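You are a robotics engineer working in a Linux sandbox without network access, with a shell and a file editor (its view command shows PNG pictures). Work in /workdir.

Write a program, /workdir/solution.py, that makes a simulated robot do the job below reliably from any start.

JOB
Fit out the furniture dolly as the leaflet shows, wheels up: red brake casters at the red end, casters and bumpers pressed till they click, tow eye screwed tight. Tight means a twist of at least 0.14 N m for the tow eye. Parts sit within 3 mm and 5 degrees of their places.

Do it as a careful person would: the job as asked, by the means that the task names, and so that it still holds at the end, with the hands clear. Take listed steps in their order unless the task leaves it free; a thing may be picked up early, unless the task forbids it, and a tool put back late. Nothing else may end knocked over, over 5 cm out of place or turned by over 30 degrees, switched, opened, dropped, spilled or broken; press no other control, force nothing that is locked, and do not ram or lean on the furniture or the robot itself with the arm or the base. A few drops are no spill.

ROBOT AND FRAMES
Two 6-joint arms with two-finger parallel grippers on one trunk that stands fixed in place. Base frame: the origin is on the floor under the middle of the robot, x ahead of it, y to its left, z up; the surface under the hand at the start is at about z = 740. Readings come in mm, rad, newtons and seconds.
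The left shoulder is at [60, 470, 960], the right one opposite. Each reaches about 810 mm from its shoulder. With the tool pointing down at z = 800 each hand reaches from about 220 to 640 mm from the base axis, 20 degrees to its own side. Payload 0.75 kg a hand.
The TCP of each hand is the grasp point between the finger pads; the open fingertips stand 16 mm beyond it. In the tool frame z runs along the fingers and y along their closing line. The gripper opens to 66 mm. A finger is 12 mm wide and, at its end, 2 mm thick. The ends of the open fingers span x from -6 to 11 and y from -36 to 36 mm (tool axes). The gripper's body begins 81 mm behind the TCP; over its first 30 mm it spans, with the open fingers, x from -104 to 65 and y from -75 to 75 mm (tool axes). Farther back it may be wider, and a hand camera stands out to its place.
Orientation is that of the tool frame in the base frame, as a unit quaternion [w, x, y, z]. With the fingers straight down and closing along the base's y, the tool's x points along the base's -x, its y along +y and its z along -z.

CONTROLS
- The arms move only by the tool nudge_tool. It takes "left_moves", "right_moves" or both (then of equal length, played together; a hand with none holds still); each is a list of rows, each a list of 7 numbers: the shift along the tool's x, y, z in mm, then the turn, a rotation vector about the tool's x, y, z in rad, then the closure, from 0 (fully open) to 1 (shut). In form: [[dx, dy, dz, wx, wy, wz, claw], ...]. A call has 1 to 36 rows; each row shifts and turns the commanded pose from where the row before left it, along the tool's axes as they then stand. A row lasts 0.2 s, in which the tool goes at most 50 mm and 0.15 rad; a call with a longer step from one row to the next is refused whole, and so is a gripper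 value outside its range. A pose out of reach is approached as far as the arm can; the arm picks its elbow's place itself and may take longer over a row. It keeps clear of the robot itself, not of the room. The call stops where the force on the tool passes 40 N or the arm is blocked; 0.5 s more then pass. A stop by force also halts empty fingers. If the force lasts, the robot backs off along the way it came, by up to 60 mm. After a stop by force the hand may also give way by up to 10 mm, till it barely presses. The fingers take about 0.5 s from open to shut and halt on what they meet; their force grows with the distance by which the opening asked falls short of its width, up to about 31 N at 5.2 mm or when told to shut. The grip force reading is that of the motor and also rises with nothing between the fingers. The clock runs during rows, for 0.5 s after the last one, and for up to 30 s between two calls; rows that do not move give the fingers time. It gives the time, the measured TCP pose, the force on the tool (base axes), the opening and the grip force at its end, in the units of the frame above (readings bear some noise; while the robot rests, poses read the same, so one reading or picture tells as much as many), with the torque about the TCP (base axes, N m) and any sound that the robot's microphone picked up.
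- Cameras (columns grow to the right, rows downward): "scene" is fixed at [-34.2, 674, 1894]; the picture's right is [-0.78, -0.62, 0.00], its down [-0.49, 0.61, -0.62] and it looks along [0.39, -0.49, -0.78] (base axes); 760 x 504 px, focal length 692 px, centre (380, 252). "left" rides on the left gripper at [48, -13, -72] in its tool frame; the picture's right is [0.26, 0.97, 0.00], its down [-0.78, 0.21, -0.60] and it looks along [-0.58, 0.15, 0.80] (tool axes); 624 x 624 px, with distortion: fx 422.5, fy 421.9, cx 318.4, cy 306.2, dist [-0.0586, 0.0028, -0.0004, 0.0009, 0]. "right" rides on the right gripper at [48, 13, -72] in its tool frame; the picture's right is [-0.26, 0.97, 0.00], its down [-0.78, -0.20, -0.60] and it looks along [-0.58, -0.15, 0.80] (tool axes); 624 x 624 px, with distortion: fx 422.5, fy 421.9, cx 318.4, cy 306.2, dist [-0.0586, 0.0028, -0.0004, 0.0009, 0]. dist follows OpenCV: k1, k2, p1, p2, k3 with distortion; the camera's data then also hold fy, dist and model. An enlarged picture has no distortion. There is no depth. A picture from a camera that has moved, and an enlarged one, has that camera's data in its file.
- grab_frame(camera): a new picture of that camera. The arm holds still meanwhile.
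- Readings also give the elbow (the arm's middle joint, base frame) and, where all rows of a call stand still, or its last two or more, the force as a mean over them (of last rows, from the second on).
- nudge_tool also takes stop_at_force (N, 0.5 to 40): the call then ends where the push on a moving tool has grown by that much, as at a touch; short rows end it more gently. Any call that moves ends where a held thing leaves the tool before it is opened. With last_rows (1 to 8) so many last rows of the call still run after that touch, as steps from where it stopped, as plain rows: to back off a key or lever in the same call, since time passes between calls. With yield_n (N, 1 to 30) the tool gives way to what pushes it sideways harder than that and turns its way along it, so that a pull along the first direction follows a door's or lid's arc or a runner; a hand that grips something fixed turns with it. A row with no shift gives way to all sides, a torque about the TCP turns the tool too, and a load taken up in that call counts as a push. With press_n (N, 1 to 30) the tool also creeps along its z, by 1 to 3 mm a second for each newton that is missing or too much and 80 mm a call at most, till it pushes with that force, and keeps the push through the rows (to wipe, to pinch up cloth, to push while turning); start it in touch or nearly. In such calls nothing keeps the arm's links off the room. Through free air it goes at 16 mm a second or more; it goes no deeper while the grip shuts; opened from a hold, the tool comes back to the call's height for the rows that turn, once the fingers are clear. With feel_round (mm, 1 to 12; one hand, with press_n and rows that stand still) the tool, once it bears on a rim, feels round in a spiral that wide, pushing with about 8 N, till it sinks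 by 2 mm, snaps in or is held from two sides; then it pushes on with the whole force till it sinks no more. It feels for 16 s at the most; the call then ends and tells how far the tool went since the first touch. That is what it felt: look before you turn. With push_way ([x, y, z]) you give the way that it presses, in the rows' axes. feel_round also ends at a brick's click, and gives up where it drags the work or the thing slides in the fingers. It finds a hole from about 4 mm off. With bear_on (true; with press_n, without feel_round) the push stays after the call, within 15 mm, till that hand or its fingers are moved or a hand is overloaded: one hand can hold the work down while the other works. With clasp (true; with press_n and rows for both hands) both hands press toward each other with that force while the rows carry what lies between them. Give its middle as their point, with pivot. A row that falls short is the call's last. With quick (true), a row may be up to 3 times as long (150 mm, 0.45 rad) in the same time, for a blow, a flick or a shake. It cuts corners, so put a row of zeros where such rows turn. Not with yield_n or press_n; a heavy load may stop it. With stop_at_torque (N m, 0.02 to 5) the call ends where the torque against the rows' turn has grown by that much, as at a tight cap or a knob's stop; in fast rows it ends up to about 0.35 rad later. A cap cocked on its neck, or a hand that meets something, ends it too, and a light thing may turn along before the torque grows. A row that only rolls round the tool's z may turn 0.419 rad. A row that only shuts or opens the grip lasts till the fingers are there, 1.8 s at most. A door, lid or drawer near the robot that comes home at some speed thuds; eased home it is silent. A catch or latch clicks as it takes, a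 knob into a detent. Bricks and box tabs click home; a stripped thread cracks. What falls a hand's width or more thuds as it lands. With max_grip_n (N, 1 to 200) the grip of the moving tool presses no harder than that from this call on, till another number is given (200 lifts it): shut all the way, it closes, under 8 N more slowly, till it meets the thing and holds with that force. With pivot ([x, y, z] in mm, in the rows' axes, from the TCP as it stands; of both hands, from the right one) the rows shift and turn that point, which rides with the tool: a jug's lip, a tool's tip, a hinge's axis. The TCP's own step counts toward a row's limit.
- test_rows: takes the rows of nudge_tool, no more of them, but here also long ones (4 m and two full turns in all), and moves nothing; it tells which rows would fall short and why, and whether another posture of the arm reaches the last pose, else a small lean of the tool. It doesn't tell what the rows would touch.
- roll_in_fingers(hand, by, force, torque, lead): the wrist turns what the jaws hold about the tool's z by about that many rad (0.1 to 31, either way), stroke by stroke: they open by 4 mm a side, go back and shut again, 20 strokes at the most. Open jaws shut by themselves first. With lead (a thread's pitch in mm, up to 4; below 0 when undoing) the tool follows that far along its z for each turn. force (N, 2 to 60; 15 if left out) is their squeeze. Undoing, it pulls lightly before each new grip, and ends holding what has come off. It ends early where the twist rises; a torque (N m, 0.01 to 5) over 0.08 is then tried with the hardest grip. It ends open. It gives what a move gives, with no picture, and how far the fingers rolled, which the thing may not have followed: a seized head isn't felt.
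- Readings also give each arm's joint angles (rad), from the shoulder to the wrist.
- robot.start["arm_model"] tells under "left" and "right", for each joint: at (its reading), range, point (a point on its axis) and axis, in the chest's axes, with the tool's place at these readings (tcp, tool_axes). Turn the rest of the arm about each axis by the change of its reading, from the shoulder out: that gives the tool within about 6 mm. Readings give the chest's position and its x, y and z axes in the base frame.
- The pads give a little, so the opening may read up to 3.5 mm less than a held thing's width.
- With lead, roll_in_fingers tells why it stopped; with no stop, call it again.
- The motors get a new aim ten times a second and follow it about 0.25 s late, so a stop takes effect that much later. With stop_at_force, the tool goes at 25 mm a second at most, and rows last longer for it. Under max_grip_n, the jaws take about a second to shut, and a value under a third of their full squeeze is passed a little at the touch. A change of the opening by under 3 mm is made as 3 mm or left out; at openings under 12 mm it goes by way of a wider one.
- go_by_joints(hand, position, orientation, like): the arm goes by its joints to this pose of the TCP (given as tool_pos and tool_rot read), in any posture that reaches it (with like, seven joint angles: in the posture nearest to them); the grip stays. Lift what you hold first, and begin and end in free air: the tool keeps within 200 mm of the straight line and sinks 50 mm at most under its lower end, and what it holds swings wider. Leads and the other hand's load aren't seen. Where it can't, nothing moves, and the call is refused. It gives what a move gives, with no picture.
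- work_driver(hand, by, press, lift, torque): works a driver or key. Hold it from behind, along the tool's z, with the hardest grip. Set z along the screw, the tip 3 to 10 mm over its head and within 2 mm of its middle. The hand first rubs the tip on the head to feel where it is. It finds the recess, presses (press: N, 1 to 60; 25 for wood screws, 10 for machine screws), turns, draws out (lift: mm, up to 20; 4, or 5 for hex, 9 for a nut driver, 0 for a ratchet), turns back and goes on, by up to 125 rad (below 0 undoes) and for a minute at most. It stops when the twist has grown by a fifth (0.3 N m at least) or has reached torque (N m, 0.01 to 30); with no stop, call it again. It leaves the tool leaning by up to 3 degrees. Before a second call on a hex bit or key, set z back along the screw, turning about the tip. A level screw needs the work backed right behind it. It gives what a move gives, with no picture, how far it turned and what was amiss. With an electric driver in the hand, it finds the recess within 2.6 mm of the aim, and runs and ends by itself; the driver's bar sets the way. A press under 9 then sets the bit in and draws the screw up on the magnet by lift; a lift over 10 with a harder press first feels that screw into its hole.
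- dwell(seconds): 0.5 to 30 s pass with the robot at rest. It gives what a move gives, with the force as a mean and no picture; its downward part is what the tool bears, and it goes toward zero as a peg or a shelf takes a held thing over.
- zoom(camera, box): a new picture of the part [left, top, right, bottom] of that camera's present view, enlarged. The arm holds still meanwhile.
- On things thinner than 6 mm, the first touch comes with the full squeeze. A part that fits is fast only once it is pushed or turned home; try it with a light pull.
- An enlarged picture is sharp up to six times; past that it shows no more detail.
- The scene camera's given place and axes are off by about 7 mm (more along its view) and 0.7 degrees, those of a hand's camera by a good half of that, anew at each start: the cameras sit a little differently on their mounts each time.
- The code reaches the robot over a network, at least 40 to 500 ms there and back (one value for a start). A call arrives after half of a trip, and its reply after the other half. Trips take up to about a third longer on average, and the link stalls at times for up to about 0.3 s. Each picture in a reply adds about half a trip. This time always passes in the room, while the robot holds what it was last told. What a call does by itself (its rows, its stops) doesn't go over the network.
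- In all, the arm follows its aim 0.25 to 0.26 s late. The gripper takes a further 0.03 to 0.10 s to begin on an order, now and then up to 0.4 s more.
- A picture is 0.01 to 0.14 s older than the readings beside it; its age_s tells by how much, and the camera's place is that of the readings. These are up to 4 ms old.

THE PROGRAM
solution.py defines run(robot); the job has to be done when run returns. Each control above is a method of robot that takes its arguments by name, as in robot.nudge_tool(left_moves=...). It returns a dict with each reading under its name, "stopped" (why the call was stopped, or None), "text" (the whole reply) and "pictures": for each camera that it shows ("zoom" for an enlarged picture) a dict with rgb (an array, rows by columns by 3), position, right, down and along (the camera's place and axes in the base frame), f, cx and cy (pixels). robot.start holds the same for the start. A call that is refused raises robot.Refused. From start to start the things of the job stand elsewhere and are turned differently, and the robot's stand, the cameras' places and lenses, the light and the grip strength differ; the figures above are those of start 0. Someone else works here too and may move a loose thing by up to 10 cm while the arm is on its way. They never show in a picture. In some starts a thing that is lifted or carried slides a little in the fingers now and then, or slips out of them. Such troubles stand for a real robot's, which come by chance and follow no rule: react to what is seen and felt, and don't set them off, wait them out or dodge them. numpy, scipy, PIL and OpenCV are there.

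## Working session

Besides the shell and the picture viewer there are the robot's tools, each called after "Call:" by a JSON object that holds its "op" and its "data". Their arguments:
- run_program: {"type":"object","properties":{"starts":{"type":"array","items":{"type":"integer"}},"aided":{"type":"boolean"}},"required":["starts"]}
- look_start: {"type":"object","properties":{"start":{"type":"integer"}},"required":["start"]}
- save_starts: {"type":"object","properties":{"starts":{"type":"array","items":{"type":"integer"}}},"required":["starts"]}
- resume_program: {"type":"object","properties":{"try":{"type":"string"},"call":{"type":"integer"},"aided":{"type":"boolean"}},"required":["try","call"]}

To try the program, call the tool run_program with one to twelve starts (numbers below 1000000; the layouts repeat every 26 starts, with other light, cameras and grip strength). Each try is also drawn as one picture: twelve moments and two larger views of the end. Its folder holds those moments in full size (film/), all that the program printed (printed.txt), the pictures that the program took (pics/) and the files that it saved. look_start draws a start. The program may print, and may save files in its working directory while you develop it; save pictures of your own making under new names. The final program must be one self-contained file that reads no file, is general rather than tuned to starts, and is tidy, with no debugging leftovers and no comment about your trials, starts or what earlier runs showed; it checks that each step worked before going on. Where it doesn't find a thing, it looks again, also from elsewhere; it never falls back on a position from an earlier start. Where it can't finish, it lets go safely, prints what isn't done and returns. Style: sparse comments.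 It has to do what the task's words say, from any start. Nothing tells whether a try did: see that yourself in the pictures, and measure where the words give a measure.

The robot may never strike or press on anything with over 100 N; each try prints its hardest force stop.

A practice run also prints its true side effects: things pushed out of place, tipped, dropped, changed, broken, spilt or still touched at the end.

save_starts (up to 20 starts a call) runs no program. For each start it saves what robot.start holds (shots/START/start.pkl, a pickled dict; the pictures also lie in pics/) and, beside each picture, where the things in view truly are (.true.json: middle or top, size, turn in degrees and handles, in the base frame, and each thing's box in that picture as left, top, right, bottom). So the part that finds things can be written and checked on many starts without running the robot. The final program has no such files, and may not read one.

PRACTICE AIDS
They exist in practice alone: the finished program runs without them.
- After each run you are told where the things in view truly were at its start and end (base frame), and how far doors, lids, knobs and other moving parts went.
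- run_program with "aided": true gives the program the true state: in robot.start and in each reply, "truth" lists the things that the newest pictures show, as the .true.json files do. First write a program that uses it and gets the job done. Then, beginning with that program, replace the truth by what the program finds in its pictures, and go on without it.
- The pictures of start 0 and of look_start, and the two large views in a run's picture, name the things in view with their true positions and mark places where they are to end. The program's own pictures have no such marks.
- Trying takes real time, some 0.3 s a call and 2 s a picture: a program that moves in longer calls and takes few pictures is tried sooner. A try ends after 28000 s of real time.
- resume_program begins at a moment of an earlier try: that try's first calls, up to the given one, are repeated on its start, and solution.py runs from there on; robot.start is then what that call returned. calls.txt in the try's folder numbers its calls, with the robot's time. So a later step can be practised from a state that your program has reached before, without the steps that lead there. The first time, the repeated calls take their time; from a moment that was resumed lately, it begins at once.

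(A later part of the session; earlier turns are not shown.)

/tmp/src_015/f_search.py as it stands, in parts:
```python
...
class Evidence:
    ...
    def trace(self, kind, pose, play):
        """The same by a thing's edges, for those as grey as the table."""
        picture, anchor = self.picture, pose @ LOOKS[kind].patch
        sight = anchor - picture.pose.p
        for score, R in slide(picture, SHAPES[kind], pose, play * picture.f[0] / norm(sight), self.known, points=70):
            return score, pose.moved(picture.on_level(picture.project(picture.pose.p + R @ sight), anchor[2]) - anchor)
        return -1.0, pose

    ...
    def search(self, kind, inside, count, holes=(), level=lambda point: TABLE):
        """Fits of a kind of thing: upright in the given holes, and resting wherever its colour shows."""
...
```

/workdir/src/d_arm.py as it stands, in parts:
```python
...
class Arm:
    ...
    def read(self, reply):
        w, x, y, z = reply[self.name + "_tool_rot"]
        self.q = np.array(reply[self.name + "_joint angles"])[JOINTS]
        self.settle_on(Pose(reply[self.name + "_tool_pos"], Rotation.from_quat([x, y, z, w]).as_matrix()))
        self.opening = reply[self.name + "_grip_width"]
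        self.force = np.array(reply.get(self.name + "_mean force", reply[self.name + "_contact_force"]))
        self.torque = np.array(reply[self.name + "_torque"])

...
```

View /tmp/a.png

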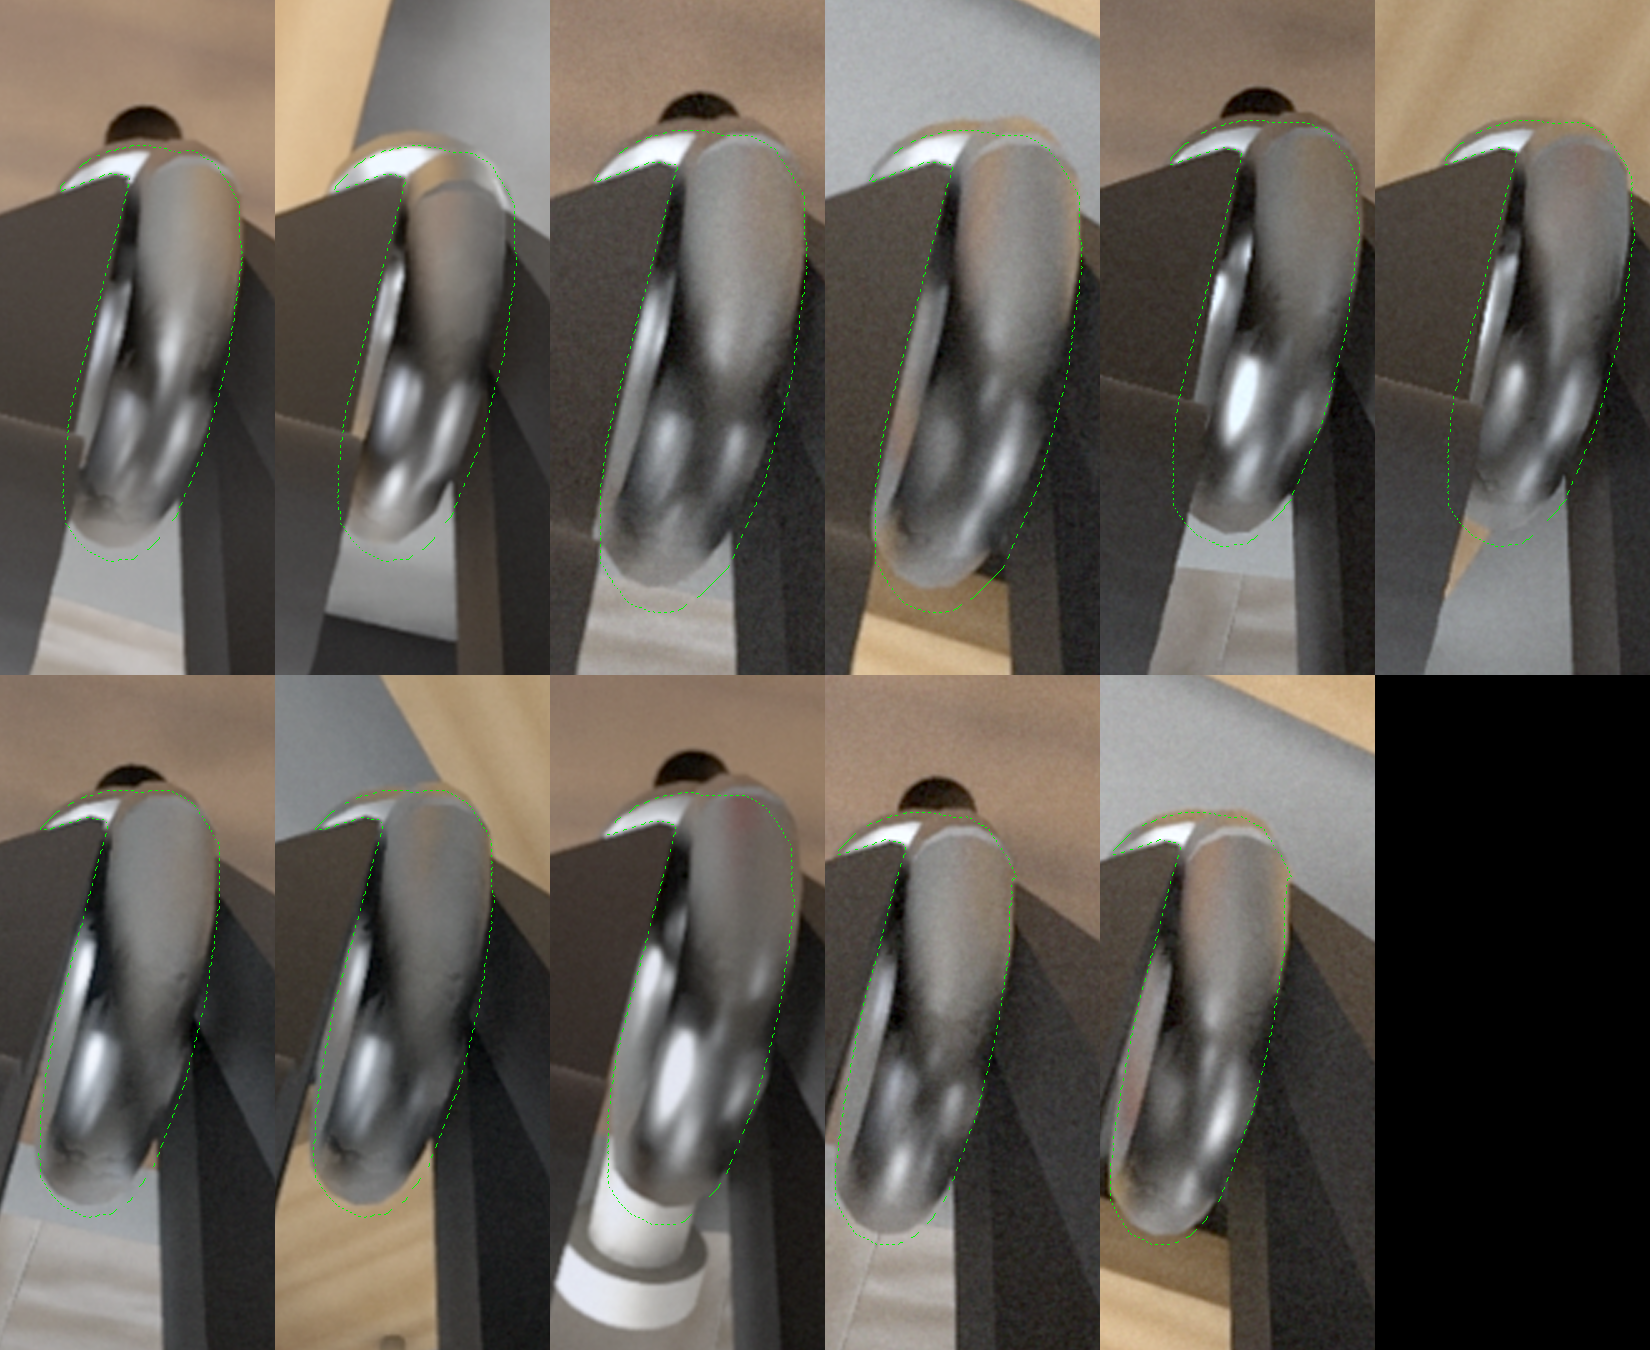

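```bash
cd /workdir; cat exp/e9.py; cat exp/trace.py; for s in 0 9 12; do echo == $s; grep -n -i "eye" runs/017_start$s/trace.txt | head -5; done; sed -n 1,236p src/g_world.py
```

```text
# ================================================================ experiment: eye and bushing insertion
RNG = np.random.default_rng(int(abs(_time.time()) * 1000) % 100000)
def truth_of(self, arm, name, near):
    pic = self.body.photo(arm.name)
    T = [t for t in SPY.truth if t['name'] == name]
    t = min(T, key=lambda t: norm(near - t['centre'])) if T else {}
    return pic, t
def show(self, arm, goal, tag):
    thing = self.carried(arm.name); name, c = _TRUE[thing.kind]
    pic, t = truth_of(self, arm, name, self.held_pose(arm) @ c)
    LOG('X', tag, 'true', t.get('centre'), 'tilt', t.get('tilt', 0), 'model', self.held_pose(arm) @ c)
    return t
_screw = Job.screw_in
def screw_in(self, arm, goal, seat):
    body = self.body
    goal = min(spun(goal, 5), key=lambda pose: abs(arm.solve(self.hold_at(arm, pose))[5] * arm.signs[5] + 2.6))
    hole, above = Hole(self.world, goal), EYE_SHANK + HOVER
    self.approach(arm, hole, above)
    for k in range(9):
        offset = vec(0, 0) if k < 2 else RNG.normal(0, 1.5, 2)
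        out = unit((goal.p - arm.shoulder)[:2]); LOG('X eye trial offset rad %.1f tan %.1f' % (offset @ out, offset @ (-out[1], out[0])))
        goal = self.line_up(arm, hole, above, offset)
        self.lower(arm, goal, EYE_SHANK - 6, rise=RISE); show(self, arm, goal, 'peck')
        for _ in range(2): height = self.push_along(arm, goal, arm.rolled(2.7), 2); LOG('turned', tip_text(self, arm, goal))
        show(self, arm, goal, 'turned')
        goal = flat(*goal.p[:2], self.held_pose(arm).yaw, goal.p[2])
        caught = self.lower(arm, goal, height + 4, -3) < height + 4
        show(self, arm, goal, 'caught' if caught else 'free')
        if caught:
            for _ in range(2): height = self.push_along(arm, goal, arm.rolled(-2.82), -1)
            goal = flat(*goal.p[:2], self.held_pose(arm).yaw, goal.p[2])
            if height < 12 and self.lower(arm, goal, height + 4, -3) < height + 4:
                LOG('X still caught'); thing = self.loads.pop(arm.name)[0]; body.grip(52, arm); self.world.settle(thing, goal.moved(EZ * 7))
                body.follow({arm: [arm.tool.moved(EZ * 14)]}); return self.tighten(arm, thing, seat)
        body.follow({arm: [self.hold_at(arm, pose.moved(EZ * (above + 4))) for pose in (goal, hole.pose)]})
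    return _screw(self, arm, hole.pose, seat)
Job.screw_in = screw_in
def bushing_trial(self, arm, goal):
    thing, hole, entry, body = self.carried(arm.name), Hole(self.world, goal), SHANK, self.body
    LOG('X bushing', brief(arm), brief(self.loads[arm.name][1]), 'span %.0f' % arm.angles(self.hold_at(arm, goal).R, self.hold_at(arm, goal).p)[1])
    self.approach(arm, hole, entry + HOVER)
    for k in range(7):
        offset = vec(0, 0) if k in (0, 4, 6) else RNG.normal(0, 1.6, 2)
        out = unit((goal.p - arm.shoulder)[:2]); LOG('X trial offset rad %.1f tan %.1f' % (offset @ out, offset @ (-out[1], out[0])))
        goal = self.line_up(arm, hole, entry + HOVER, offset)
        height = self.lower(arm, goal, entry - 8, rise=RISE); t = show(self, arm, goal, 'peck')
        release = False
        if entry - 6 < height < entry + 1:
            if height < entry - 2.5 and RNG.random() < 0.35: release = True
            else:
                for radius in (1.5, 2.5):
                    if entry - 6 < height: height = self.stir(arm, goal, radius, 2); show(self, arm, goal, 'stir')
        if not release and height < entry - 6 and k >= 3:
            goal = goal.moved((self.held_pose(arm).p - goal.p) * (1, 1, 0))
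            if RNG.random() < 0.6: self.feel_down(arm, goal, 2); show(self, arm, goal, 'down')
            release = True
        if release:
            self.let_go(arm, hole.pose)
            pic, t = truth_of(self, arm, 'caster bushing', goal.p)
            LOG('X released', t.get('centre'), 'tilt', t.get('tilt', 0), 'hole', hole.pose.p)
            return t
        body.follow({arm: [self.hold_at(arm, goal.moved(EZ * (entry + HOVER + 4)))]})
    raise Trouble('no entry')
def work(self):
    self.survey()
    for _ in range(4):
        if self.steps[1][0].thing: break
        try: self.fill_one(self.steps[1])
        except Trouble as trouble: self.recover(trouble)
    seats, thing = list(self.steps[2]), None
    while SPY.t < END and seats:
        try:
            if thing is None or thing not in self.world.loose('bushing'):
                thing = min((self.cheapest(seat) for seat in seats), key=lambda c: c[0])[1]
            options = [(Route(self.world, thing, seat.goals(self.body.frame)).first()[0] + RNG.random() * 3, k) for k, seat in enumerate(seats)
                       if all(norm(o.pose.p - self.body.frame @ seat.point) > 20 for o in self.world.of('bushing') if o is not thing)]
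            seat = seats[min(options)[1]]
            t = self.bring(thing, lambda: seat.goals(self.body.frame), lambda arm, goal: bushing_trial(self, arm, goal))
            if not t or t['centre'][2] > 774:
                arm = min(self.arms.values(), key=lambda arm: norm(arm.tool.p - thing.pose.p))
                LOG('X sits', self.sits(arm, thing, seat))
                if t and t.get('tilt', 0) < 15:
                    self.push_down(arm, thing, vec(0, 0, FLANGE + t['centre'][2] - 772), 3)
                    pic, t = truth_of(self, arm, 'caster bushing', thing.pose.p); LOG('X pushed', t.get('centre'), 'tilt', t.get('tilt', 0))
                if not t or t['centre'][2] > 774: seats.remove(seat); thing.fitted = True; thing = None
        except Trouble as trouble: self.recover(trouble)
END = 1350
Job.work = work


# ================================================================ development only
import pickle, time as _time, os, traceback, json
np.set_printoptions(precision=1, suppress=True, linewidth=220)
cv2.setNumThreads(1)
class Spy:
    def __init__(s, robot):
        s.robot, s.start, s.Refused, s.n, s.t, s.truth = robot, robot.start, robot.Refused, 0, 0, {}
        s.note('start', {}, robot.start)
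    def note(s, name, kw, r):
        d = {k: v for k, v in r.items() if k not in ('pictures', 'text')}
        d['pics'] = {k: {a: b for a, b in v.items() if a != 'rgb'} for k, v in r.get('pictures', {}).items()}
        with open('log.pkl', 'ab') as f: pickle.dump((name, kw, d), f)
        s.t = r.get('t', s.t)
        if r.get('heard'): LOG('  HEARD', r['heard'])
        if r.get('stopped'): LOG('  STOPPED', r['stopped'][:90])
        if 'truth' in r and r.get('pictures'): s.truth = r['truth']
    def __getattr__(s, name):
        def f(**kw):
            r = getattr(s.robot, name)(**kw); s.n += 1; s.note(name, kw, r)
            return r
        return f
SPY = None; DEPTH = [0]
def LOG(*a):
    with open('trace.txt', 'a') as f: print('%4d %4.0f' % ((SPY.n, SPY.t) if SPY else (0, 0)), ' ' * DEPTH[0], *a, file=f)
def brief(x):
    if isinstance(x, Pose): return '(%.0f,%.0f,%.0f|%.0f/%.0f)' % (*x.p[:2], x.p[2] - TABLE, x.yaw / DEG, tilt_of(x.R) / DEG)
    if isinstance(x, Hole): return brief(x.pose)
    if isinstance(x, Thing): return x.kind + brief(x.pose)
    if isinstance(x, Arm): return x.name[0].upper()
    if isinstance(x, Seat): return 'seat%s' % x.point[:2].astype(int).tolist()
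    if isinstance(x, Grip): return 'grip%.0f' % (math.atan2(-x.tool.R[2, 0], -x.tool.R[2, 2]) / DEG)
    if isinstance(x, Shift): return brief(x.path[0]) + '->' + brief(x.path[-1]) + str([brief(g.tool) for g in x.grips.values()])
    if isinstance(x, (float, np.floating)): return '%.1f' % x
    if isinstance(x, (str, int, bool, np.bool_, np.ndarray)) or x is None: return str(x)
    if isinstance(x, tuple): return '(' + ' '.join(map(brief, x)) + ')'
    return ''
def traced(cls, name, before=True):
    f = getattr(cls, name)
    def g(*a, **k):
        text = name + ' ' + ' '.join(filter(None, map(brief, a[1:])))
        if before: LOG(text)
        DEPTH[0] += 1
        try: r = f(*a, **k)
        except (Trouble, Slid) as e:
            DEPTH[0] -= 1
            if not getattr(e, 'told', 0): LOG('!!', type(e).__name__, name, str(e)[:80]); e.told = 1
            raise
        DEPTH[0] -= 1
        if r is not None or not before: LOG(name if before else text, '=', brief(r))
        return r
    setattr(cls, name, g)
for _n in 'take set_down stand_in approach screw_on enter press_home drop_in screw_in tighten hand_over slide_frame push_down lay_down survey scene_views shift_frame empty_hands'.split(): traced(Job, _n)
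for _n in 'cheapest sits find_frame see_eye_in wind'.split(): traced(Job, _n, False)
for _n in ('first', 'next'): traced(Route, _n, False)
_NAME = {id(v): k for k, v in SHAPES.items()}
_TRUE = {'frame': ('dolly frame', (0, 0, 20)), 'bushing': ('caster bushing', (0, 0, -9)), 'bumper': ('end bumper', (0, 0, 13)), 'eye': ('tow eye', (0, 0, 14.5)),
         'plain caster': ('plain caster', (2.5, 0, 10)), 'brake caster': ('brake caster', (12, 0, 10)), 'tray': ('scrap tray', (0, 0, 14)),
         'bushing block': ('bushing block', (0, 0, 17)), 'caster block': ('caster block', (0, 0, 17))}
def true_miss(kind, pose):
    T = [t for t in SPY.truth if t['name'] == _TRUE[kind][0]]; c = pose @ _TRUE[kind][1]
    if not T: return ''
    t = min(T, key=lambda t: norm(c - t['centre']))
    return 'true%s/%s' % (np.round(t['centre'] - c).astype(int).tolist(), t.get('tilt', 0))
_locate = locate; FITS = []
def locate(picture, solids, guesses, *a, **k):
    fit = _locate(picture, solids, guesses, *a, **k); kind = _NAME.get(id(solids))
    if kind: mark(picture, kind, fit, guesses[0])
    return fit
def mark(picture, kind, fit, guess):
        g = gap(fit.pose, guess); solids = SHAPES[kind]
        LOG('.', kind, '%.2f/%d' % (fit.score, fit.count), 'moved', g[:3], '%.0fdeg' % (norm(g[3:]) / DEG), true_miss(kind, fit.pose))
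        picture.__dict__.setdefault('marks', []).append(np.rint(Edges(picture, solids, fit.pose, (), 6.0).pixels).astype(int))
        img = np.clip(picture.rgb, 0, 255).astype(np.uint8)
        for m, marks in enumerate(picture.marks):
            for x, y in marks: img[max(y, 0):y + 2, max(x, 0):x + 2] = ((0, 255, 0), (0, 200, 255), (255, 0, 255))[m % 3]
        cv2.imwrite('v%04d.jpg' % picture.__dict__.setdefault('number', SPY.n), img[..., ::-1], [cv2.IMWRITE_JPEG_QUALITY, 80])
_find_eye = find_eye
def find_eye(picture, guesses, play, others, cov=None):
    fit = _find_eye(picture, guesses, play, others, cov)
    if picture.camera != 'scene' and fit.score > .5 or len(guesses) in (1, 9, 69): mark(picture, 'eye', fit, guesses[len(guesses) // 2])
    return fit
_lower = Job.lower
def tip_text(self, arm, goal):
    tip = -EZ * TIP[self.carried(arm.name).kind]; held = self.held_pose(arm); out = unit((goal.p - arm.shoulder) * (1, 1, 0)); d = held @ tip - goal @ tip
    return 'rad %.1f tan %.1f h %.1f %.1fdeg F %s open %.1f' % (d @ out, d @ np.cross(EZ, out), self.height_over(arm, goal), norm(gap(held, goal)[3:5]) / DEG, arm.force, arm.opening)
def lower(self, arm, goal, height, force=0.0, rise=0.0):
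    h = _lower(self, arm, goal, height, force, rise)
    LOG('lower to %.1f f%.0f:' % (height, force), tip_text(self, arm, goal)); return h
Job.lower = lower
_stir = Job.stir
def stir(self, arm, goal, radius, force):
    h = _stir(self, arm, goal, radius, force)
    LOG('stir %.1f f%.0f:' % (radius, force), tip_text(self, arm, goal)); return h
Job.stir = stir
_trim = Body.trim
def trim(self, arm, pose, point=(0, 0, 12), **k):
    n = SPY.n; m0 = pose @ point - arm.tool @ point; r = _trim(self, arm, pose, point, **k)
    LOG('trim', SPY.n - n, m0, '->', pose @ point - arm.tool @ point); return r
Body.trim = trim
_grip = Body.grip
def grip(self, opening, *arms):
    _grip(self, opening, *arms)
    if not opening: LOG('grip', [a.opening for a in arms])
Body.grip = grip
_survey = Job.survey
def survey(self):
    _survey(self); w = self.world
    LOG('frame', brief(self.body.frame), 'edges', w.front, w.left, 'missing', w.missing(WANTED), 'cpu %.0f' % _time.process_time())
    for t in w.things: LOG('  ', brief(t))
    for a in self.arms.values(): LOG(a.name, a.errors[:6] / DEG, a.errors[6:12], a.errors[12:] / DEG)
Job.survey = survey
class _P(pickle.Pickler):
    def persistent_id(s, o):
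        if isinstance(o, Spy): return 'robot'
        if isinstance(o, type) and globals().get(o.__name__) is o and o.__module__.startswith(('<', '__main__', 'solution')): return o.__name__
def load_state(name, robot):
    u = type('U', (pickle.Unpickler,), {'persistent_load': lambda s, k: robot if k == 'robot' else globals()[k]})
    return u(open(name, 'rb')).load()
_fill = Job.fill_one
def fill_one(self, step):
    LOG('=== fill', step[0].kind, 'cpu %.0f' % _time.process_time())
    with open('state%04d.pkl' % SPY.n, 'wb') as f: _P(f).dump(self)
    if step[0].kind == STOP_AT: raise SystemExit
    _fill(self, step)
Job.fill_one = fill_one
_run, _Job, STOP_AT, RESUME = run, Job, None, None
def run(robot):
    global SPY, Job
    SPY = Spy(robot)
    if RESUME:
        job = load_state(RESUME, SPY); SPY.n = int(RESUME[-8:-4])
        for h, arm in job.arms.items(): arm.errors = job.body.state[Body.SLOTS[h]]
        job.survey = lambda: None; Job = lambda robot: job
        _P.persistent_id = (lambda f: lambda s, o: '_Job' if o is _Job else 'none' if o is job.survey else f(s, o))(_P.persistent_id)
    try: _run(SPY)
    except SystemExit: pass
    except Exception: LOG(traceback.format_exc()); raise
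    LOG('END cpu %.0f' % _time.process_time())
none = None
== 0
31:  18   58     eye(584,282,34|91/1)
36:  18   58  === fill eye cpu 49
38:  18   58  cheapest seat[0, -82] = (inf eye(584,282,34|91/1))
40:  18   58   cheapest seat[0, -82] = (0.8 eye(584,282,34|91/1))
73:  55  176  === fill eye cpu 54
== 9
30:  18   51     eye(598,337,34|92/0)
35:  18   51  === fill eye cpu 43
37:  18   51  cheapest seat[0, -82] = (inf eye(598,337,34|92/0))
39:  18   51   cheapest seat[0, -82] = (2.3 eye(598,337,34|92/0))
74:  58  170  === fill eye cpu 49
== 12
29:  18   55     eye(526,268,35|100/1)
34:  18   55  === fill eye cpu 55
35:  18   55  cheapest seat[0, -82] = (0.6 eye(526,268,35|100/1))
36:  18   55  take eye(526,268,35|100/1) True
40:  21   96   . eye 0.86/152 moved [1.  1.1 0.1] 1deg true[0, 2, 1]/0


# ---------------------------------------------------------------- what stands on the table

FIXTURES = ("bushing block", "caster block", "tray")
PARTS = ("brake caster", "plain caster", "bumper", "bushing", "eye")
WANTED = {"bushing block": 1, "caster block": 1, "tray": 1, "brake caster": 2, "plain caster": 2, "bumper": 2, "bushing": 4, "eye": 1}
FULL_MERIT = {"frame": 12000, "bushing block": 3000, "caster block": 2000, "tray": 6000, "brake caster": 700,
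              "plain caster": 500, "bumper": 1500, "bushing": 300, "eye": 150}
FULL_SCORE = {"frame": 0.7, "caster block": 0.7, "tray": 0.7, "brake caster": 0.85, "plain caster": 0.85, "eye": 0.85}
CELL, MAP_LOW, MAP_HIGH = 3.0, vec(90, -720), vec(870, 690)
MAP = np.stack(np.meshgrid(*[np.arange(a, b, CELL) for a, b in zip(MAP_LOW, MAP_HIGH)], indexing="ij"), -1)
MAP_POINTS = np.dstack([MAP, np.full(MAP.shape[:2], TABLE)])


def cells_of(points):
    at = np.clip(np.rint((points[..., :2] - MAP_LOW) / CELL).astype(int), 0, np.subtract(MAP.shape[:2], 1))
    return at[..., 0], at[..., 1]


def heights_of(scene):
    heights = np.full(MAP.shape[:2], TABLE, np.float32)
    tops = [pose @ solid.corners for solids, pose in scene for solid in solids]
    for corners in sorted(tops, key=lambda corners: corners[:, 2].max()):
        outline = cv2.convexHull(np.stack(cells_of(corners)[::-1], 1).astype(np.int32))
        cv2.fillConvexPoly(heights, outline, float(max(corners[:, 2].max(), TABLE)))
    return heights


def widened(heights, radius):
    size = 2 * round(radius / CELL) + 1
    return cv2.dilate(heights, cv2.getStructuringElement(cv2.MORPH_ELLIPSE, (size, size)))


def room_from(blocked):
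    return ndimage.distance_transform_edt(~blocked) * CELL


def quality(kind, fit):
    return fit.score / FULL_SCORE.get(kind, 1) * min(fit.merit / FULL_MERIT[kind], 1)


class Thing:
    """A block or a part. One that sits on the frame keeps its pose in the frame's axes."""

    def __init__(self, kind, pose):
        self.kind, self.fitted, self.failed = kind, False, []
        self.place(pose)

    def place(self, pose, body=None):
        self.local, self.body = pose, body

    @property
    def pose(self):
        return self.body.frame @ self.local if self.body else self.local

    @property
    def middle(self):
        corners = LOOKS[self.kind].corners
        return self.pose @ ((corners.min(0) + corners.max(0)) / 2)


class World:
    def __init__(self, body):
        self.body, self.things, self.first_yaw = body, [], body.frame.yaw
        self.front, self.left, self.refuted = 240.0, 520.0, []
        self.clear = np.zeros(MAP.shape[:2], bool)
        self.beyond, self.leeway = np.zeros(MAP.shape[:2]), np.inf

    def of(self, *kinds):
        return [thing for thing in self.things if thing.kind in kinds]

    def loose(self, *kinds):
        return [thing for thing in self.of(*kinds) if not thing.fitted]

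    def missing(self, kinds=PARTS):
        return [kind for kind in kinds if len(self.of(kind)) < WANTED[kind]]

    def scene(self, without=None, near=None):
        things = [thing for thing in self.things if thing is not without
                  and (near is None or norm((thing.middle - near)[:2]) < 190)]
        return [(SHAPES["frame"], self.body.frame)] + [(SHAPES[thing.kind], thing.pose) for thing in things]

    def inside(self, points):
        right = min([thing.pose.p[1] - 230 for thing in self.of("caster block")], default=-560)
        x, y = points[..., 0], points[..., 1]
        return (x > self.front - 15) & (x < 790) & (y > right) & (y < self.left + 15) & (self.beyond[cells_of(points)] < self.leeway)

    def holes(self, kind, without=None):
        """The free holes in which this kind of part can stand."""
        holes = []
        if kind in (*CASTERS, "eye"):
            holes += [block.pose @ hole for block in self.of("caster block") for hole in CASTER_HOLES]
        if kind == "bushing":
            holes += [self.body.frame @ socket for socket in SOCKETS]
            holes += [block.pose @ hole for block in self.of("bushing block") for hole in BUSHING_HOLES]
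        if kind == "eye":
            holes += [self.body.frame @ INSERT] + [block.pose @ EYE_HOLE for block in self.of("bushing block")]
        taken = [thing.pose.p for thing in self.things if thing is not without and thing.kind not in FIXTURES]
        return [hole for hole in holes if all(norm(hole - point) > 20 for point in taken)]

    def in_hole(self, thing, pose):
        return tilt_of(pose.R) < 20 * DEG and any(norm(pose.p - hole) < 7 for hole in self.holes(thing.kind, thing))

    def block_under(self, point):
        for block in self.of(*FIXTURES[:2]):
            if np.all(np.abs(block.pose.inv() @ point - EZ * BLOCK_TOP) < (50, 68, 6)):
                return block

    def settle(self, thing, pose):
        """Note where a loose thing is. On the frame it goes along with it, and a block takes along what stands in it."""
        for part in self.loose(*PARTS) if thing.kind in FIXTURES else ():
            if self.block_under(part.pose.p) is thing:
                part.place(pose @ thing.pose.inv() @ part.pose)
        local = self.body.frame.inv() @ pose
        carried = abs(local.p[0]) < 165 and abs(local.p[1]) < 112 and (local @ LOOKS[thing.kind].corners)[:, 2].min() > 6
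        thing.place(*((local, self.body) if carried else (pose,)))

    def level(self):
        """A function for the height of what a part could rest on at a point."""
        heights = heights_of(self.scene()[:1] + [(SHAPES[block.kind], block.pose) for block in self.of(*FIXTURES)])
        return lambda point: heights[cells_of(point)]

    def candidates(self, pictures, kinds):
        """Fits of the missing things of these kinds, each with the evidence that it came from."""
        found, level = [], self.level()
        for picture in pictures if self.missing(kinds) else ():
            evidence = Evidence(picture, self.scene(), even="tray" not in kinds)
            for kind in self.missing(kinds):
                count, holes = WANTED[kind] - len(self.of(kind)) + 3, self.holes(kind)
                fits = evidence.search(kind, self.inside, count, holes, level if kind in PARTS else lambda point: TABLE)
                for fit in fits:
                    if norm(fit.pose.p - picture.pose.p) > 400 and any(kind == k and norm(fit.pose.p - p) < 20 for k, p in self.refuted):
                        continue
                    upright = tilt_of(fit.pose.R) < 20 * DEG
                    odds = 1.0 if upright != (kind in CASTERS) else 0.6 if kind == "eye" else 0.85
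                    odds = 1.15 if upright and any(norm(fit.pose.p - hole) < 7 for hole in holes) else odds
                    found.append((odds, kind, fit, evidence))
        return found

    def take_in(self, found, bar):
        """Accept candidates, the surest first; what one explains no longer counts for another."""
        while found:
            found.sort(key=lambda find: find[0] * quality(find[1], find[2]))
            odds, kind, fit, evidence = found[-1]
            if odds * quality(kind, fit) < bar:
                break
            found.pop()
            thing, rivals = Thing(kind, fit.pose), self.of(*FIXTURES if kind in FIXTURES else PARTS)
            if self.missing([kind]) and all(norm(thing.middle - other.middle) > (70 if kind in FIXTURES else 20) for other in rivals):
                self.settle(thing, fit.pose)
                self.things.append(thing)
                for seen in {find[3] for find in found}:
                    seen.explain(kind, fit.pose)
                for _, other, rival, seen in found:
                    if norm(rival.pose.p - fit.pose.p) < 150:
                        rival.merit = min(rival.merit, seen.match(other, rival.pose, 1.5)[0])

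    def map_table(self, pictures):
        """Find the table's front and left edges, where it is seen to be bare, and where the job's area ends."""
        taken = heights_of(self.scene()) > TABLE
        xs, ys = MAP[taken].T
        fronts, lefts, unshaded, clear = [], [], room_from(taken) > 20, np.zeros_like(taken)
        for picture in pictures:
            evidence = Evidence(picture, self.scene())
            pixels = picture.project(MAP_POINTS)
            seen = picture.shows(pixels) & ((picture.pose.inv() @ MAP_POINTS)[..., 2] > 50)
            seen &= sample(evidence.bare.astype(np.float32), pixels / evidence.STEP) > 0.99
            clear |= seen & (sample(evidence.unexplained.astype(np.float32), pixels / evidence.STEP) < 2.5)
            tone = np.where((seen & unshaded)[..., None], tones(picture.colours(pixels)) * (1, 2.5, 2.5), np.nan)
            rows, columns = MAP[:, 0, 0], MAP[0, :, 1]
            fronts += first_edge(tone[rows < xs.min() + 15][::-1][:, np.abs(columns) < 420], rows[rows < xs.min() + 15][::-1])
            lefts += first_edge(tone[(rows > xs.min()) & (rows < 760)][:, columns > ys.max() - 15].swapaxes(0, 1),
                                columns[columns > ys.max() - 15])
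            picture.blurs.clear()
        self.front = sorted(fronts)[len(fronts) // 2] if fronts else xs.min() - 10
        self.left = sorted(lefts)[(len(lefts) - 1) // 2] if lefts else ys.max() + 10
        # Behind and to the right of the job's things stand the leaflet and other work.
        outline = np.concatenate([MAP[taken], [(MAP_LOW[0], ys.min() - 30), (MAP_LOW[0], MAP_HIGH[1]), (xs.max() - 30, MAP_HIGH[1])]])
        area = np.zeros(MAP.shape[:2], np.uint8)
        cv2.fillConvexPoly(area, cv2.convexHull(np.stack(cells_of(outline)[::-1], 1).astype(np.int32)), 1)
        self.beyond = room_from(area > 0)
        self.clear = (ndimage.binary_closing(clear, iterations=2) | ndimage.binary_dilation(taken, iterations=5))
        self.clear &= (MAP[..., 0] > self.front) & (MAP[..., 1] < self.left) & (self.beyond < 10)

    def backdrop(self):
        return (TABLE + np.clip(2.2 * (self.beyond - 18), 0, 190)).astype(np.float32)

    def heights(self, without=None):
        return np.maximum(heights_of(self.scene(without)), self.backdrop())

    def on_table(self, thing, stances=None, avoid=False, count=16, arms=None):
        """Poses of a part at bare places on the table, spread out, those that the arms reach best first."""
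        if stances is None:
            stances = [LOOKS[thing.kind].stances[(1 if thing.pose.R[2, 1] < 0 else 2) if thing.kind in CASTERS else 0]]
        turned = []
        for stance in stances:
            corners = stance @ LOOKS[thing.kind].corners
            period = LOOKS[thing.kind].period / DEG if abs(stance.R[2, 2]) > 0.99 else 360
            turned += [flat(0, 0, yaw * DEG, 0) @ stance.moved(-(corners.min(0) + corners.max(0)) / 2 * (1, 1, 0)) for yaw in np.arange(0, period, 30)]
        outlines = np.array([pose @ part_points(thing.kind) for pose in turned])
        room = room_from(~self.clear | (heights_of(self.scene(thing)) > TABLE) | avoid)
        points = MAP_POINTS[::3, ::3][room[::3, ::3] > 30]
        far = np.max([np.linalg.norm(points - arm.shoulder, axis=1) for arm in arms or self.body.arms.values()], 0)
        spots, poses = [], []
        for point in points[np.argsort(np.maximum(far, 480) - 2 * np.minimum(room[cells_of(points)], 65))]:
            if len(spots) < count and all(norm(point - spot) > 30 + 4 * len(spots) for spot in spots):
                fitting = np.flatnonzero(room[cells_of(outlines + point)].min(1) > 16)
                spots += [point] * bool(len(fitting))
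                poses += [turned[k].moved(point) for k in fitting]
        return poses

    def rests(self, thing, goal):
        """Poses in which a part may be set down on its way."""
        holes = [hole for hole in self.holes(thing.kind, thing) if min(norm(hole - goal), norm(hole - self.body.frame @ INSERT)) > 20]
        poses = [pose for hole in holes for pose in spun(Pose(hole), 30, {"bushing": 1, "eye": 180}.get(thing.kind, 360))]
        if thing.kind in CASTERS:
            others = [other.pose @ AXLE for other in self.loose(*CASTERS) if other is not thing]
            poses = [pose for pose in poses if all(norm(pose @ AXLE - axle) > 60 for axle in others)]
            return poses + (self.on_table(thing, count=8) if tilt_of(thing.pose.R) > 60 * DEG else [])
        if thing.kind == "eye":
            return poses
        poses += self.on_table(thing)
        if thing.kind == "bumper" and tilt_of(thing.pose.R) > 120 * DEG:
            poses += self.on_table(thing, LOOKS["bumper"].stances[3:], count=5)
        return poses


def first_edge(tone, places):
    """The first place at which the tone changes along the whole of a line, as a list of one or none."""
    change = tone[3:] - tone[:-3]
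    strength = [norm(np.median(line[np.isfinite(line[:, 0])], 0)) if np.isfinite(line[:, 0]).sum() > 0.4 * len(line) else -1 for line in change]
    for k in range(2, len(strength) - 1):
        if strength[k] > 0.05 and strength[k] >= strength[k + 1] and 0 <= strength[k - 2] < strength[k]:
            return [(places[k] + places[k + 3]) / 2]
    return []
```

```bash
cd /workdir; cat > /tmp/h1.py <<'EOF'
import re
for s in (0,9,12,3,6):
    T=open(f'runs/017_start{s}/trace.txt').read().split('\n'); row=[];print('==',s)
    for l in T:
        if 'X bushing' in l: break
        m=re.search(r'(lower to 5\.0 f0|turned|f-3):? rad (\S+) tan (\S+) h (\S+) .* F \[(.*)\]',l)
        if m and 'X' not in l: row.append('%s h%s Fz%s'%(m[1][:4],m[4],m[5].split()[2]))
        m=re.search(r'X (peck|turned|caught|free) true (\[.*?\]|None) tilt (\d+)',l)
        if m:
            row.append('<%s z%s t%s>'%(m[1],m[2].split(',')[-1].strip(' ]'),m[3]))
            if m[1] in('caught','free'): print(' '.join(row)); row=[]
EOF
python3 /tmp/h1.py
```

```text
== 0
lowe h7.5 Fz10.4 <peck z803.0 t0> turn h7.3 Fz14.6 turn h6.8 Fz10.2 <turned z802.0 t0> f-3 h6.9 Fz-8.2 <caught z803.0 t0>
f-3 h14.8 Fz-5.5 lowe h11.7 Fz12. <peck z807.0 t0> turn h11.6 Fz14.6 turn h11.4 Fz11.5 <turned z807.0 t0> f-3 h14.1 Fz-5.5 <caught z810.0 t1>
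lowe h8.2 Fz8.7 <peck z803.0 t0> turn h7.5 Fz13.2 turn h6.9 Fz11.7 <turned z802.0 t0> f-3 h7.3 Fz-10.9 <caught z803.0 t0>
lowe h11.6 Fz10.5 <peck z807.0 t1> turn h11.2 Fz9.8 turn h11.3 Fz10.6 <turned z807.0 t1> f-3 h21.0 Fz-5.7 <free z817.0 t1>
lowe h11.2 Fz12.5 <peck z807.0 t1> turn h8.3 Fz6.8 turn h7.4 Fz7.4 <turned z803.0 t0> f-3 h7.4 Fz-2.3 <caught z803.0 t0>
f-3 h15.8 Fz-3.1 lowe h11.4 Fz10.1 <peck z807.0 t0> turn h11.4 Fz8.5 turn h11.4 Fz9.4 <turned z807.0 t0> f-3 h24.8 Fz-4.7 <free z821.0 t0>
lowe h11.7 Fz12.4 <peck z807.0 t0> turn h11.6 Fz14.7 turn h11.5 Fz14.9 <turned z807.0 t1> f-3 h18.2 Fz-5.6 <free z815.0 t1>
lowe h12.6 Fz9.5 <peck z807.0 t0> turn h12.3 Fz13.1 turn h11.9 Fz11.6 <turned z807.0 t3> f-3 h20.0 Fz-5.7 <free z815.0 t3>
lowe h12.8 Fz10. <peck z807.0 t2> turn h9.2 Fz11.4 turn h8.7 Fz5.4 <turned z802.0 t0> f-3 h8.5 Fz-10.9 <caught z803.0 t0>
== 9
lowe h7.2 Fz7.1 <peck z803.0 t0> turn h6.8 Fz9.4 turn h5.9 Fz8.3 <turned z802.0 t0> f-3 h6.3 Fz-5.8 <caught z802.0 t0>
lowe h7.3 Fz3.6 <peck z803.0 t0> turn h6.6 Fz12.8 turn h6.0 Fz7.7 <turned z802.0 t0> f-3 h7.4 Fz-8.8 <caught z803.0 t0>
lowe h10.6 Fz8.1 <peck z807.0 t1> turn h10.0 Fz8.2 turn h9.7 Fz7.5 <turned z807.0 t4> f-3 h18.5 Fz-5.8 <free z815.0 t4>
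lowe h9.3 Fz8.2 <peck z807.0 t3> turn h5.9 Fz10.6 turn h5.4 Fz11.1 <turned z802.0 t0> f-3 h6.0 Fz-6.4 <caught z802.0 t0>
== 12
lowe h8.0 Fz11.9 <peck z803.0 t0> turn h7.4 Fz10.1 turn h6.7 Fz11.4 <turned z802.0 t0> f-3 h11.9 Fz-7.8 <free z807.0 t1>
lowe h5.2 Fz2.2 <peck z803.0 t0> turn h4.6 Fz0.6 turn h4.0 Fz9.5 <turned z802.0 t0> f-3 h4.3 Fz-7.8 <caught z802.0 t0>
f-3 h17.5 Fz-6.7 lowe h12.3 Fz10. <peck z807.0 t0> turn h11.8 Fz11.8 turn h11.7 Fz9.5 <turned z807.0 t1> f-3 h16.9 Fz-4.8 <free z812.0 t1>
lowe h9.4 Fz10.8 <peck z803.0 t0> turn h8.9 Fz9.8 turn h8.3 Fz11.1 <turned z802.0 t0> f-3 h8.5 Fz-9. <caught z802.0 t0>
f-3 h19.8 Fz-4.6 lowe h11.4 Fz13.1 <peck z803.0 t0> turn h10.6 Fz11.5 turn h9.9 Fz12.7 <turned z802.0 t0> f-3 h10.1 Fz-7.5 <caught z802.0 t0>
lowe h17.0 Fz21.2 <peck z806.0 t2> turn h13.8 Fz14.8 turn h13.4 Fz16.1 <turned z802.0 t0> f-3 h14.6 Fz-10.3 <caught z803.0 t0>
lowe h18.3 Fz17.6 <peck z807.0 t1> turn h18.0 Fz19.3 turn h18.2 Fz18.9 <turned z807.0 t0> f-3 h21.2 Fz-4.9 <caught z810.0 t1>
lowe h14.7 Fz17.8 <peck z803.0 t0> turn h14.2 Fz17.6 turn h13.7 Fz20.6 <turned z802.0 t0> f-3 h13.9 Fz-8.8 <caught z802.0 t0>
lowe h18.5 Fz15.1 <peck z807.0 t1> turn h17.8 Fz16.7 turn h18.3 Fz16.7 <turned z807.0 t1> f-3 h23.8 Fz-6.3 <free z812.0 t1>
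== 3
lowe h14.8 Fz13.7 <peck z806.0 t8> turn h11.6 Fz17.9 turn h10.9 Fz10.2 <turned z802.0 t0> f-3 h11.4 Fz-8.7 <caught z802.0 t0>
lowe h14.7 Fz16.2 <peck z805.0 t29> turn h21.8 Fz22.6 turn h17.6 Fz14.7 <turned z805.0 t26> f-3 h63.8 Fz2.8 <free z854.0 t25>
lowe h14.7 Fz12.3 <peck z804.0 t30> turn h21.8 Fz16.8 turn h17.6 Fz14. <turned z805.0 t25> f-3 h55.3 Fz0.6 <free z846.0 t26>
lowe h13.8 Fz13.6 <peck z804.0 t33> turn h21.7 Fz17.5 turn h17.4 Fz11.3 <turned z805.0 t27> f-3 h57.7 Fz0.9 <free z847.0 t29>
lowe h13.9 Fz10.8 <peck z804.0 t34> turn h21.9 Fz18.1 turn h17.0 Fz11.2 <turned z804.0 t30> f-3 h65.6 Fz2.3 <free z856.0 t32>
lowe h13.1 Fz12.4 <peck z803.0 t38> turn h21.8 Fz18.4 turn h16.3 Fz11.1 <turned z804.0 t33> f-3 h67.3 Fz3.3 <free z856.0 t35>
lowe h12.5 Fz7.7 <peck z801.0 t43> turn h21.5 Fz17.2 turn h14.6 Fz11.4 <turned z802.0 t42> f-3 h68.1 Fz3.2 <free z856.0 t46>
lowe h10.9 Fz6.8 <peck z799.0 t50> turn h19.6 Fz17.1 turn h9.9 Fz9.3 <turned z796.0 t61> f-3 h63.1 Fz1.6 <free z852.0 t66>
lowe h9.4 Fz8.2 <peck z796.0 t72> turn h15.8 Fz12.1 turn h10.6 Fz13.4 <turned z796.0 t81> f-3 h65.0 Fz1.3 <free z854.0 t89>
== 6
lowe h8.9 Fz11.5 <peck z803.0 t0> turn h8.3 Fz10.2 turn h7.7 Fz8.7 <turned z802.0 t0> f-3 h8.4 Fz-10.3 <caught z803.0 t0>
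```

```bash
cd /workdir; cat tools/ed.py; cat tools/mk.sh; cat tools/p.py; cat tools/t.py; ls /tmp/world*.pkl; ls runs
```

```text
def sub(name, old, new, count=1):
    p='/workdir/src/'+name; s=open(p).read()
    assert s.count(old)>=1, ('missing', name, old[:60])
    assert count!=1 or s.count(old)==1, ('many', name, old[:60])
    open(p,'w').write(s.replace(old,new))
def between(name, a, b, new):
    p='/workdir/src/'+name; s=open(p).read(); i=s.index(a); j=s.index(b,i+1) if b else len(s)
    open(p,'w').write(s[:i]+new+s[j:])
#!/bin/bash
# mk.sh [python line...] : dev build
cd /workdir; cat src/[a-x]_*.py exp/trace.py > solution.py; for l in "$@"; do echo "$l" >> solution.py; done; python3 -m py_compile solution.py; python3 -m pyflakes solution.py 2>/dev/null | head
exec(open('/tmp/mkworld.py').read())
def lean(g): return int(round(math.atan2(-g.tool.R[2,0],-g.tool.R[2,2])/DEG))
def best(w,seat):
    out=[]
    for t in w.loose(seat.kind):
        r=Route(w,t,seat.goals(w.body.frame)); f=r.first()
        out.append((f[0],t,r))
    if min(o[0] for o in out)>RELAY+1: out=[(r.first()[0],t,r) for _,t,r in out]
    return min(out,key=lambda o:o[0])
def carry(w,t,goals,mount=True):
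    s=''
    for k in range(5):
        c,h,g=Route(w,t,goals,mount).first()
        if not np.isfinite(c): return s+'STUCK'
        s+='%s%d'%(h[0].upper(),lean(g))
        while True:
            c,step,pose,g2=Route(w,t,goals,mount,g).next(h)
            if step!='hand over': break
            h,g=OTHER[h],g2; s+='=%s%d'%(h[0].upper(),lean(g))
        w.settle(t,pose)
        if step=='goal': return s
        s+='>(%d,%d,%d)'%(*pose.p[:2],pose.p[2]-TABLE)
for s in map(int,sys.argv[1:]):
    w=world_of(s); b=w.body; t0=time.time(); steps=leaflet_steps(); print('==',s,b.state[36:]/(1,1,DEG),w.front,w.missing(WANTED))
    for si,step in enumerate(steps):
        line=[]
        for it in range(8):
            seats=[x for x in step if not x.thing]
            if not seats: break
            hard=lambda seat:min(min(reach_cost(a,seat,stacked([b.frame]))[0] for a in b.arms.values()),50)+min(norm(b.frame@seat.point-a.shoulder) for a in b.arms.values())/200
            seat=(min if step[0].kind=='bumper' else max)(seats,key=hard)
            c,t,r=best(w,seat)
            if not borne(w,stacked([b.frame]),seat.point)[0]: c=np.inf
            if c>(9 if seat.kind not in CASTERS else 16):
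                later=[x for st in steps for x in st if not x.thing and x is not seat]; here=b.state[36:].copy(); ok=None
                for n,sh in enumerate(itertools.islice(shifts_for(w,seat,later),10)):
                    gc=sh.find_grips(w)
                    if gc<12:
                        b.state[36:]=(*sh.path[-1].p[:2],sh.path[-1].yaw); c2=best(w,seat)[0]; b.state[36:]=here
                        if c2<min(c-2,25): ok=sh; break
                if ok:
                    for o in sh.in_the_way: line.append('aside %s %s'%(o.kind,carry(w,o,w.on_table(o,sh.swept(),30),False)))
                    b.state[36:]=(*sh.path[-1].p[:2],sh.path[-1].yaw); line.append('[c%.0f SHIFT#%d %s g%.1f]'%(c,n,np.round((b.state[36:]-here)/(1,1,DEG)),gc)); continue
                line.append('[no shift]')
                if not np.isfinite(c): line.append('FAIL %s %s pick %s goal %s'%(t.pose.p,t.pose.R[:,2],[r.relief.cost(a,[t.pose],r.grips).min().round(1) for a in b.arms.values()],[r.direct[h].min().round(1) for h in HANDS])); break
            line.append('%s(%.1f)'%(carry(w,t,seat.goals(b.frame)),c)); seat.thing=t; t.fitted=True
        print('  ',step[0].kind,' '.join(line),flush=True)
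    print('   cpu %.0f'%(time.time()-t0))
exec(open('/workdir/tools/survey.py').read())
KIND={'dolly frame':'frame','caster bushing':'bushing','end bumper':'bumper','tow eye':'eye','scrap tray':'tray'}
_fe=first_edge
EE=[]
def first_edge(t,p):
    r=_fe(t,p); EE.append(int(r[0]) if r else 0); return r
for s in map(int,sys.argv[1:]):
    b,pics,T=survey(s); t0=time.time(); w=World(b); EE.clear()
    w.take_in(w.candidates(pics[:1],FIXTURES),.7); w.take_in(w.candidates(pics[1:4],FIXTURES),.7); pool=w.candidates(pics[1:4],('brake caster','bumper','bushing')); w.take_in(pool,.7); pool+=w.candidates(pics[1:4],('plain caster','eye')); w.take_in(pool,.7); m1=w.missing(WANTED); t1=time.time()
    for p in pics[4:]:
        w.take_in(w.candidates([p],FIXTURES[:2]),.7)
        pool+=w.candidates([p],PARTS); w.take_in(pool,.7)
    m1+=['/']+w.missing(); w.take_in(pool,.52); t2=time.time();  w.map_table(pics)
    bad=[]
    for th in w.things:
        c=th.pose@vec(0,0,{'bumper':13,'bushing':-9,'eye':14.5,'tray':14,'bushing block':17,'caster block':17}.get(th.kind,10))
        if 'caster' in th.kind and 'block' not in th.kind: c=c+th.pose.R[:,0]*(12 if 'brake' in th.kind else 2.5)
        d,t=min([(norm(c-t['centre']),k) for k,t in enumerate(T) if KIND.get(t['name'],t['name'])==th.kind]+[(999,0)]); t=T[t]
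        dy=wrap(th.pose.yaw-t['yaw']*DEG)/DEG if th.kind in CASTERS else 0
        if d>4.5 or abs(dy)>8 or abs(tilt_of(th.pose.R)/DEG-(t.get('tilt') or 0))>6: bad.append('%s d%.0f yaw%.0f tilt%.0f/%s'%(th.kind,d,dy,tilt_of(th.pose.R)/DEG,t.get('tilt')))
    print(s,'%.0f %.0f %.0f'%(t1-t0,t2-t1,time.time()-t2),m1,w.missing(WANTED),'edge',w.front,w.left,bad,'\n   ',[e for e in EE[::2] if e],[e for e in EE[1::2] if e],flush=True)
    pickle.dump(([(t.kind,t.pose.p,t.pose.R) for t in w.things],w.front,w.left,w.clear,w.beyond),open(f'/tmp/world{s}.pkl','wb'))
/tmp/world0.pkl
/tmp/world1.pkl
/tmp/world10.pkl
/tmp/world11.pkl
/tmp/world2.pkl
/tmp/world3.pkl
/tmp/world4.pkl
/tmp/world5.pkl
/tmp/world6.pkl
/tmp/world7.pkl
/tmp/world8.pkl
/tmp/world9.pkl
002_start0
003_start12
004_start12
005_start12
006_start12
007_start12
007_start9
008_start12
009_start12
010_start12
011_start12
012_start0
012_start1
012_start10
012_start11
012_start2
012_start3
012_start4
012_start5
012_start6
012_start7
012_start8
012_start9
013_start1
013_start12
014_start1
014_start12
014_start3
014_start9
015_start1
015_start12
015_start2
015_start3
015_start7
015_start9
016_start3
016_start7
017_start0
017_start12
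017_start3
017_start4
017_start6
017_start9
```

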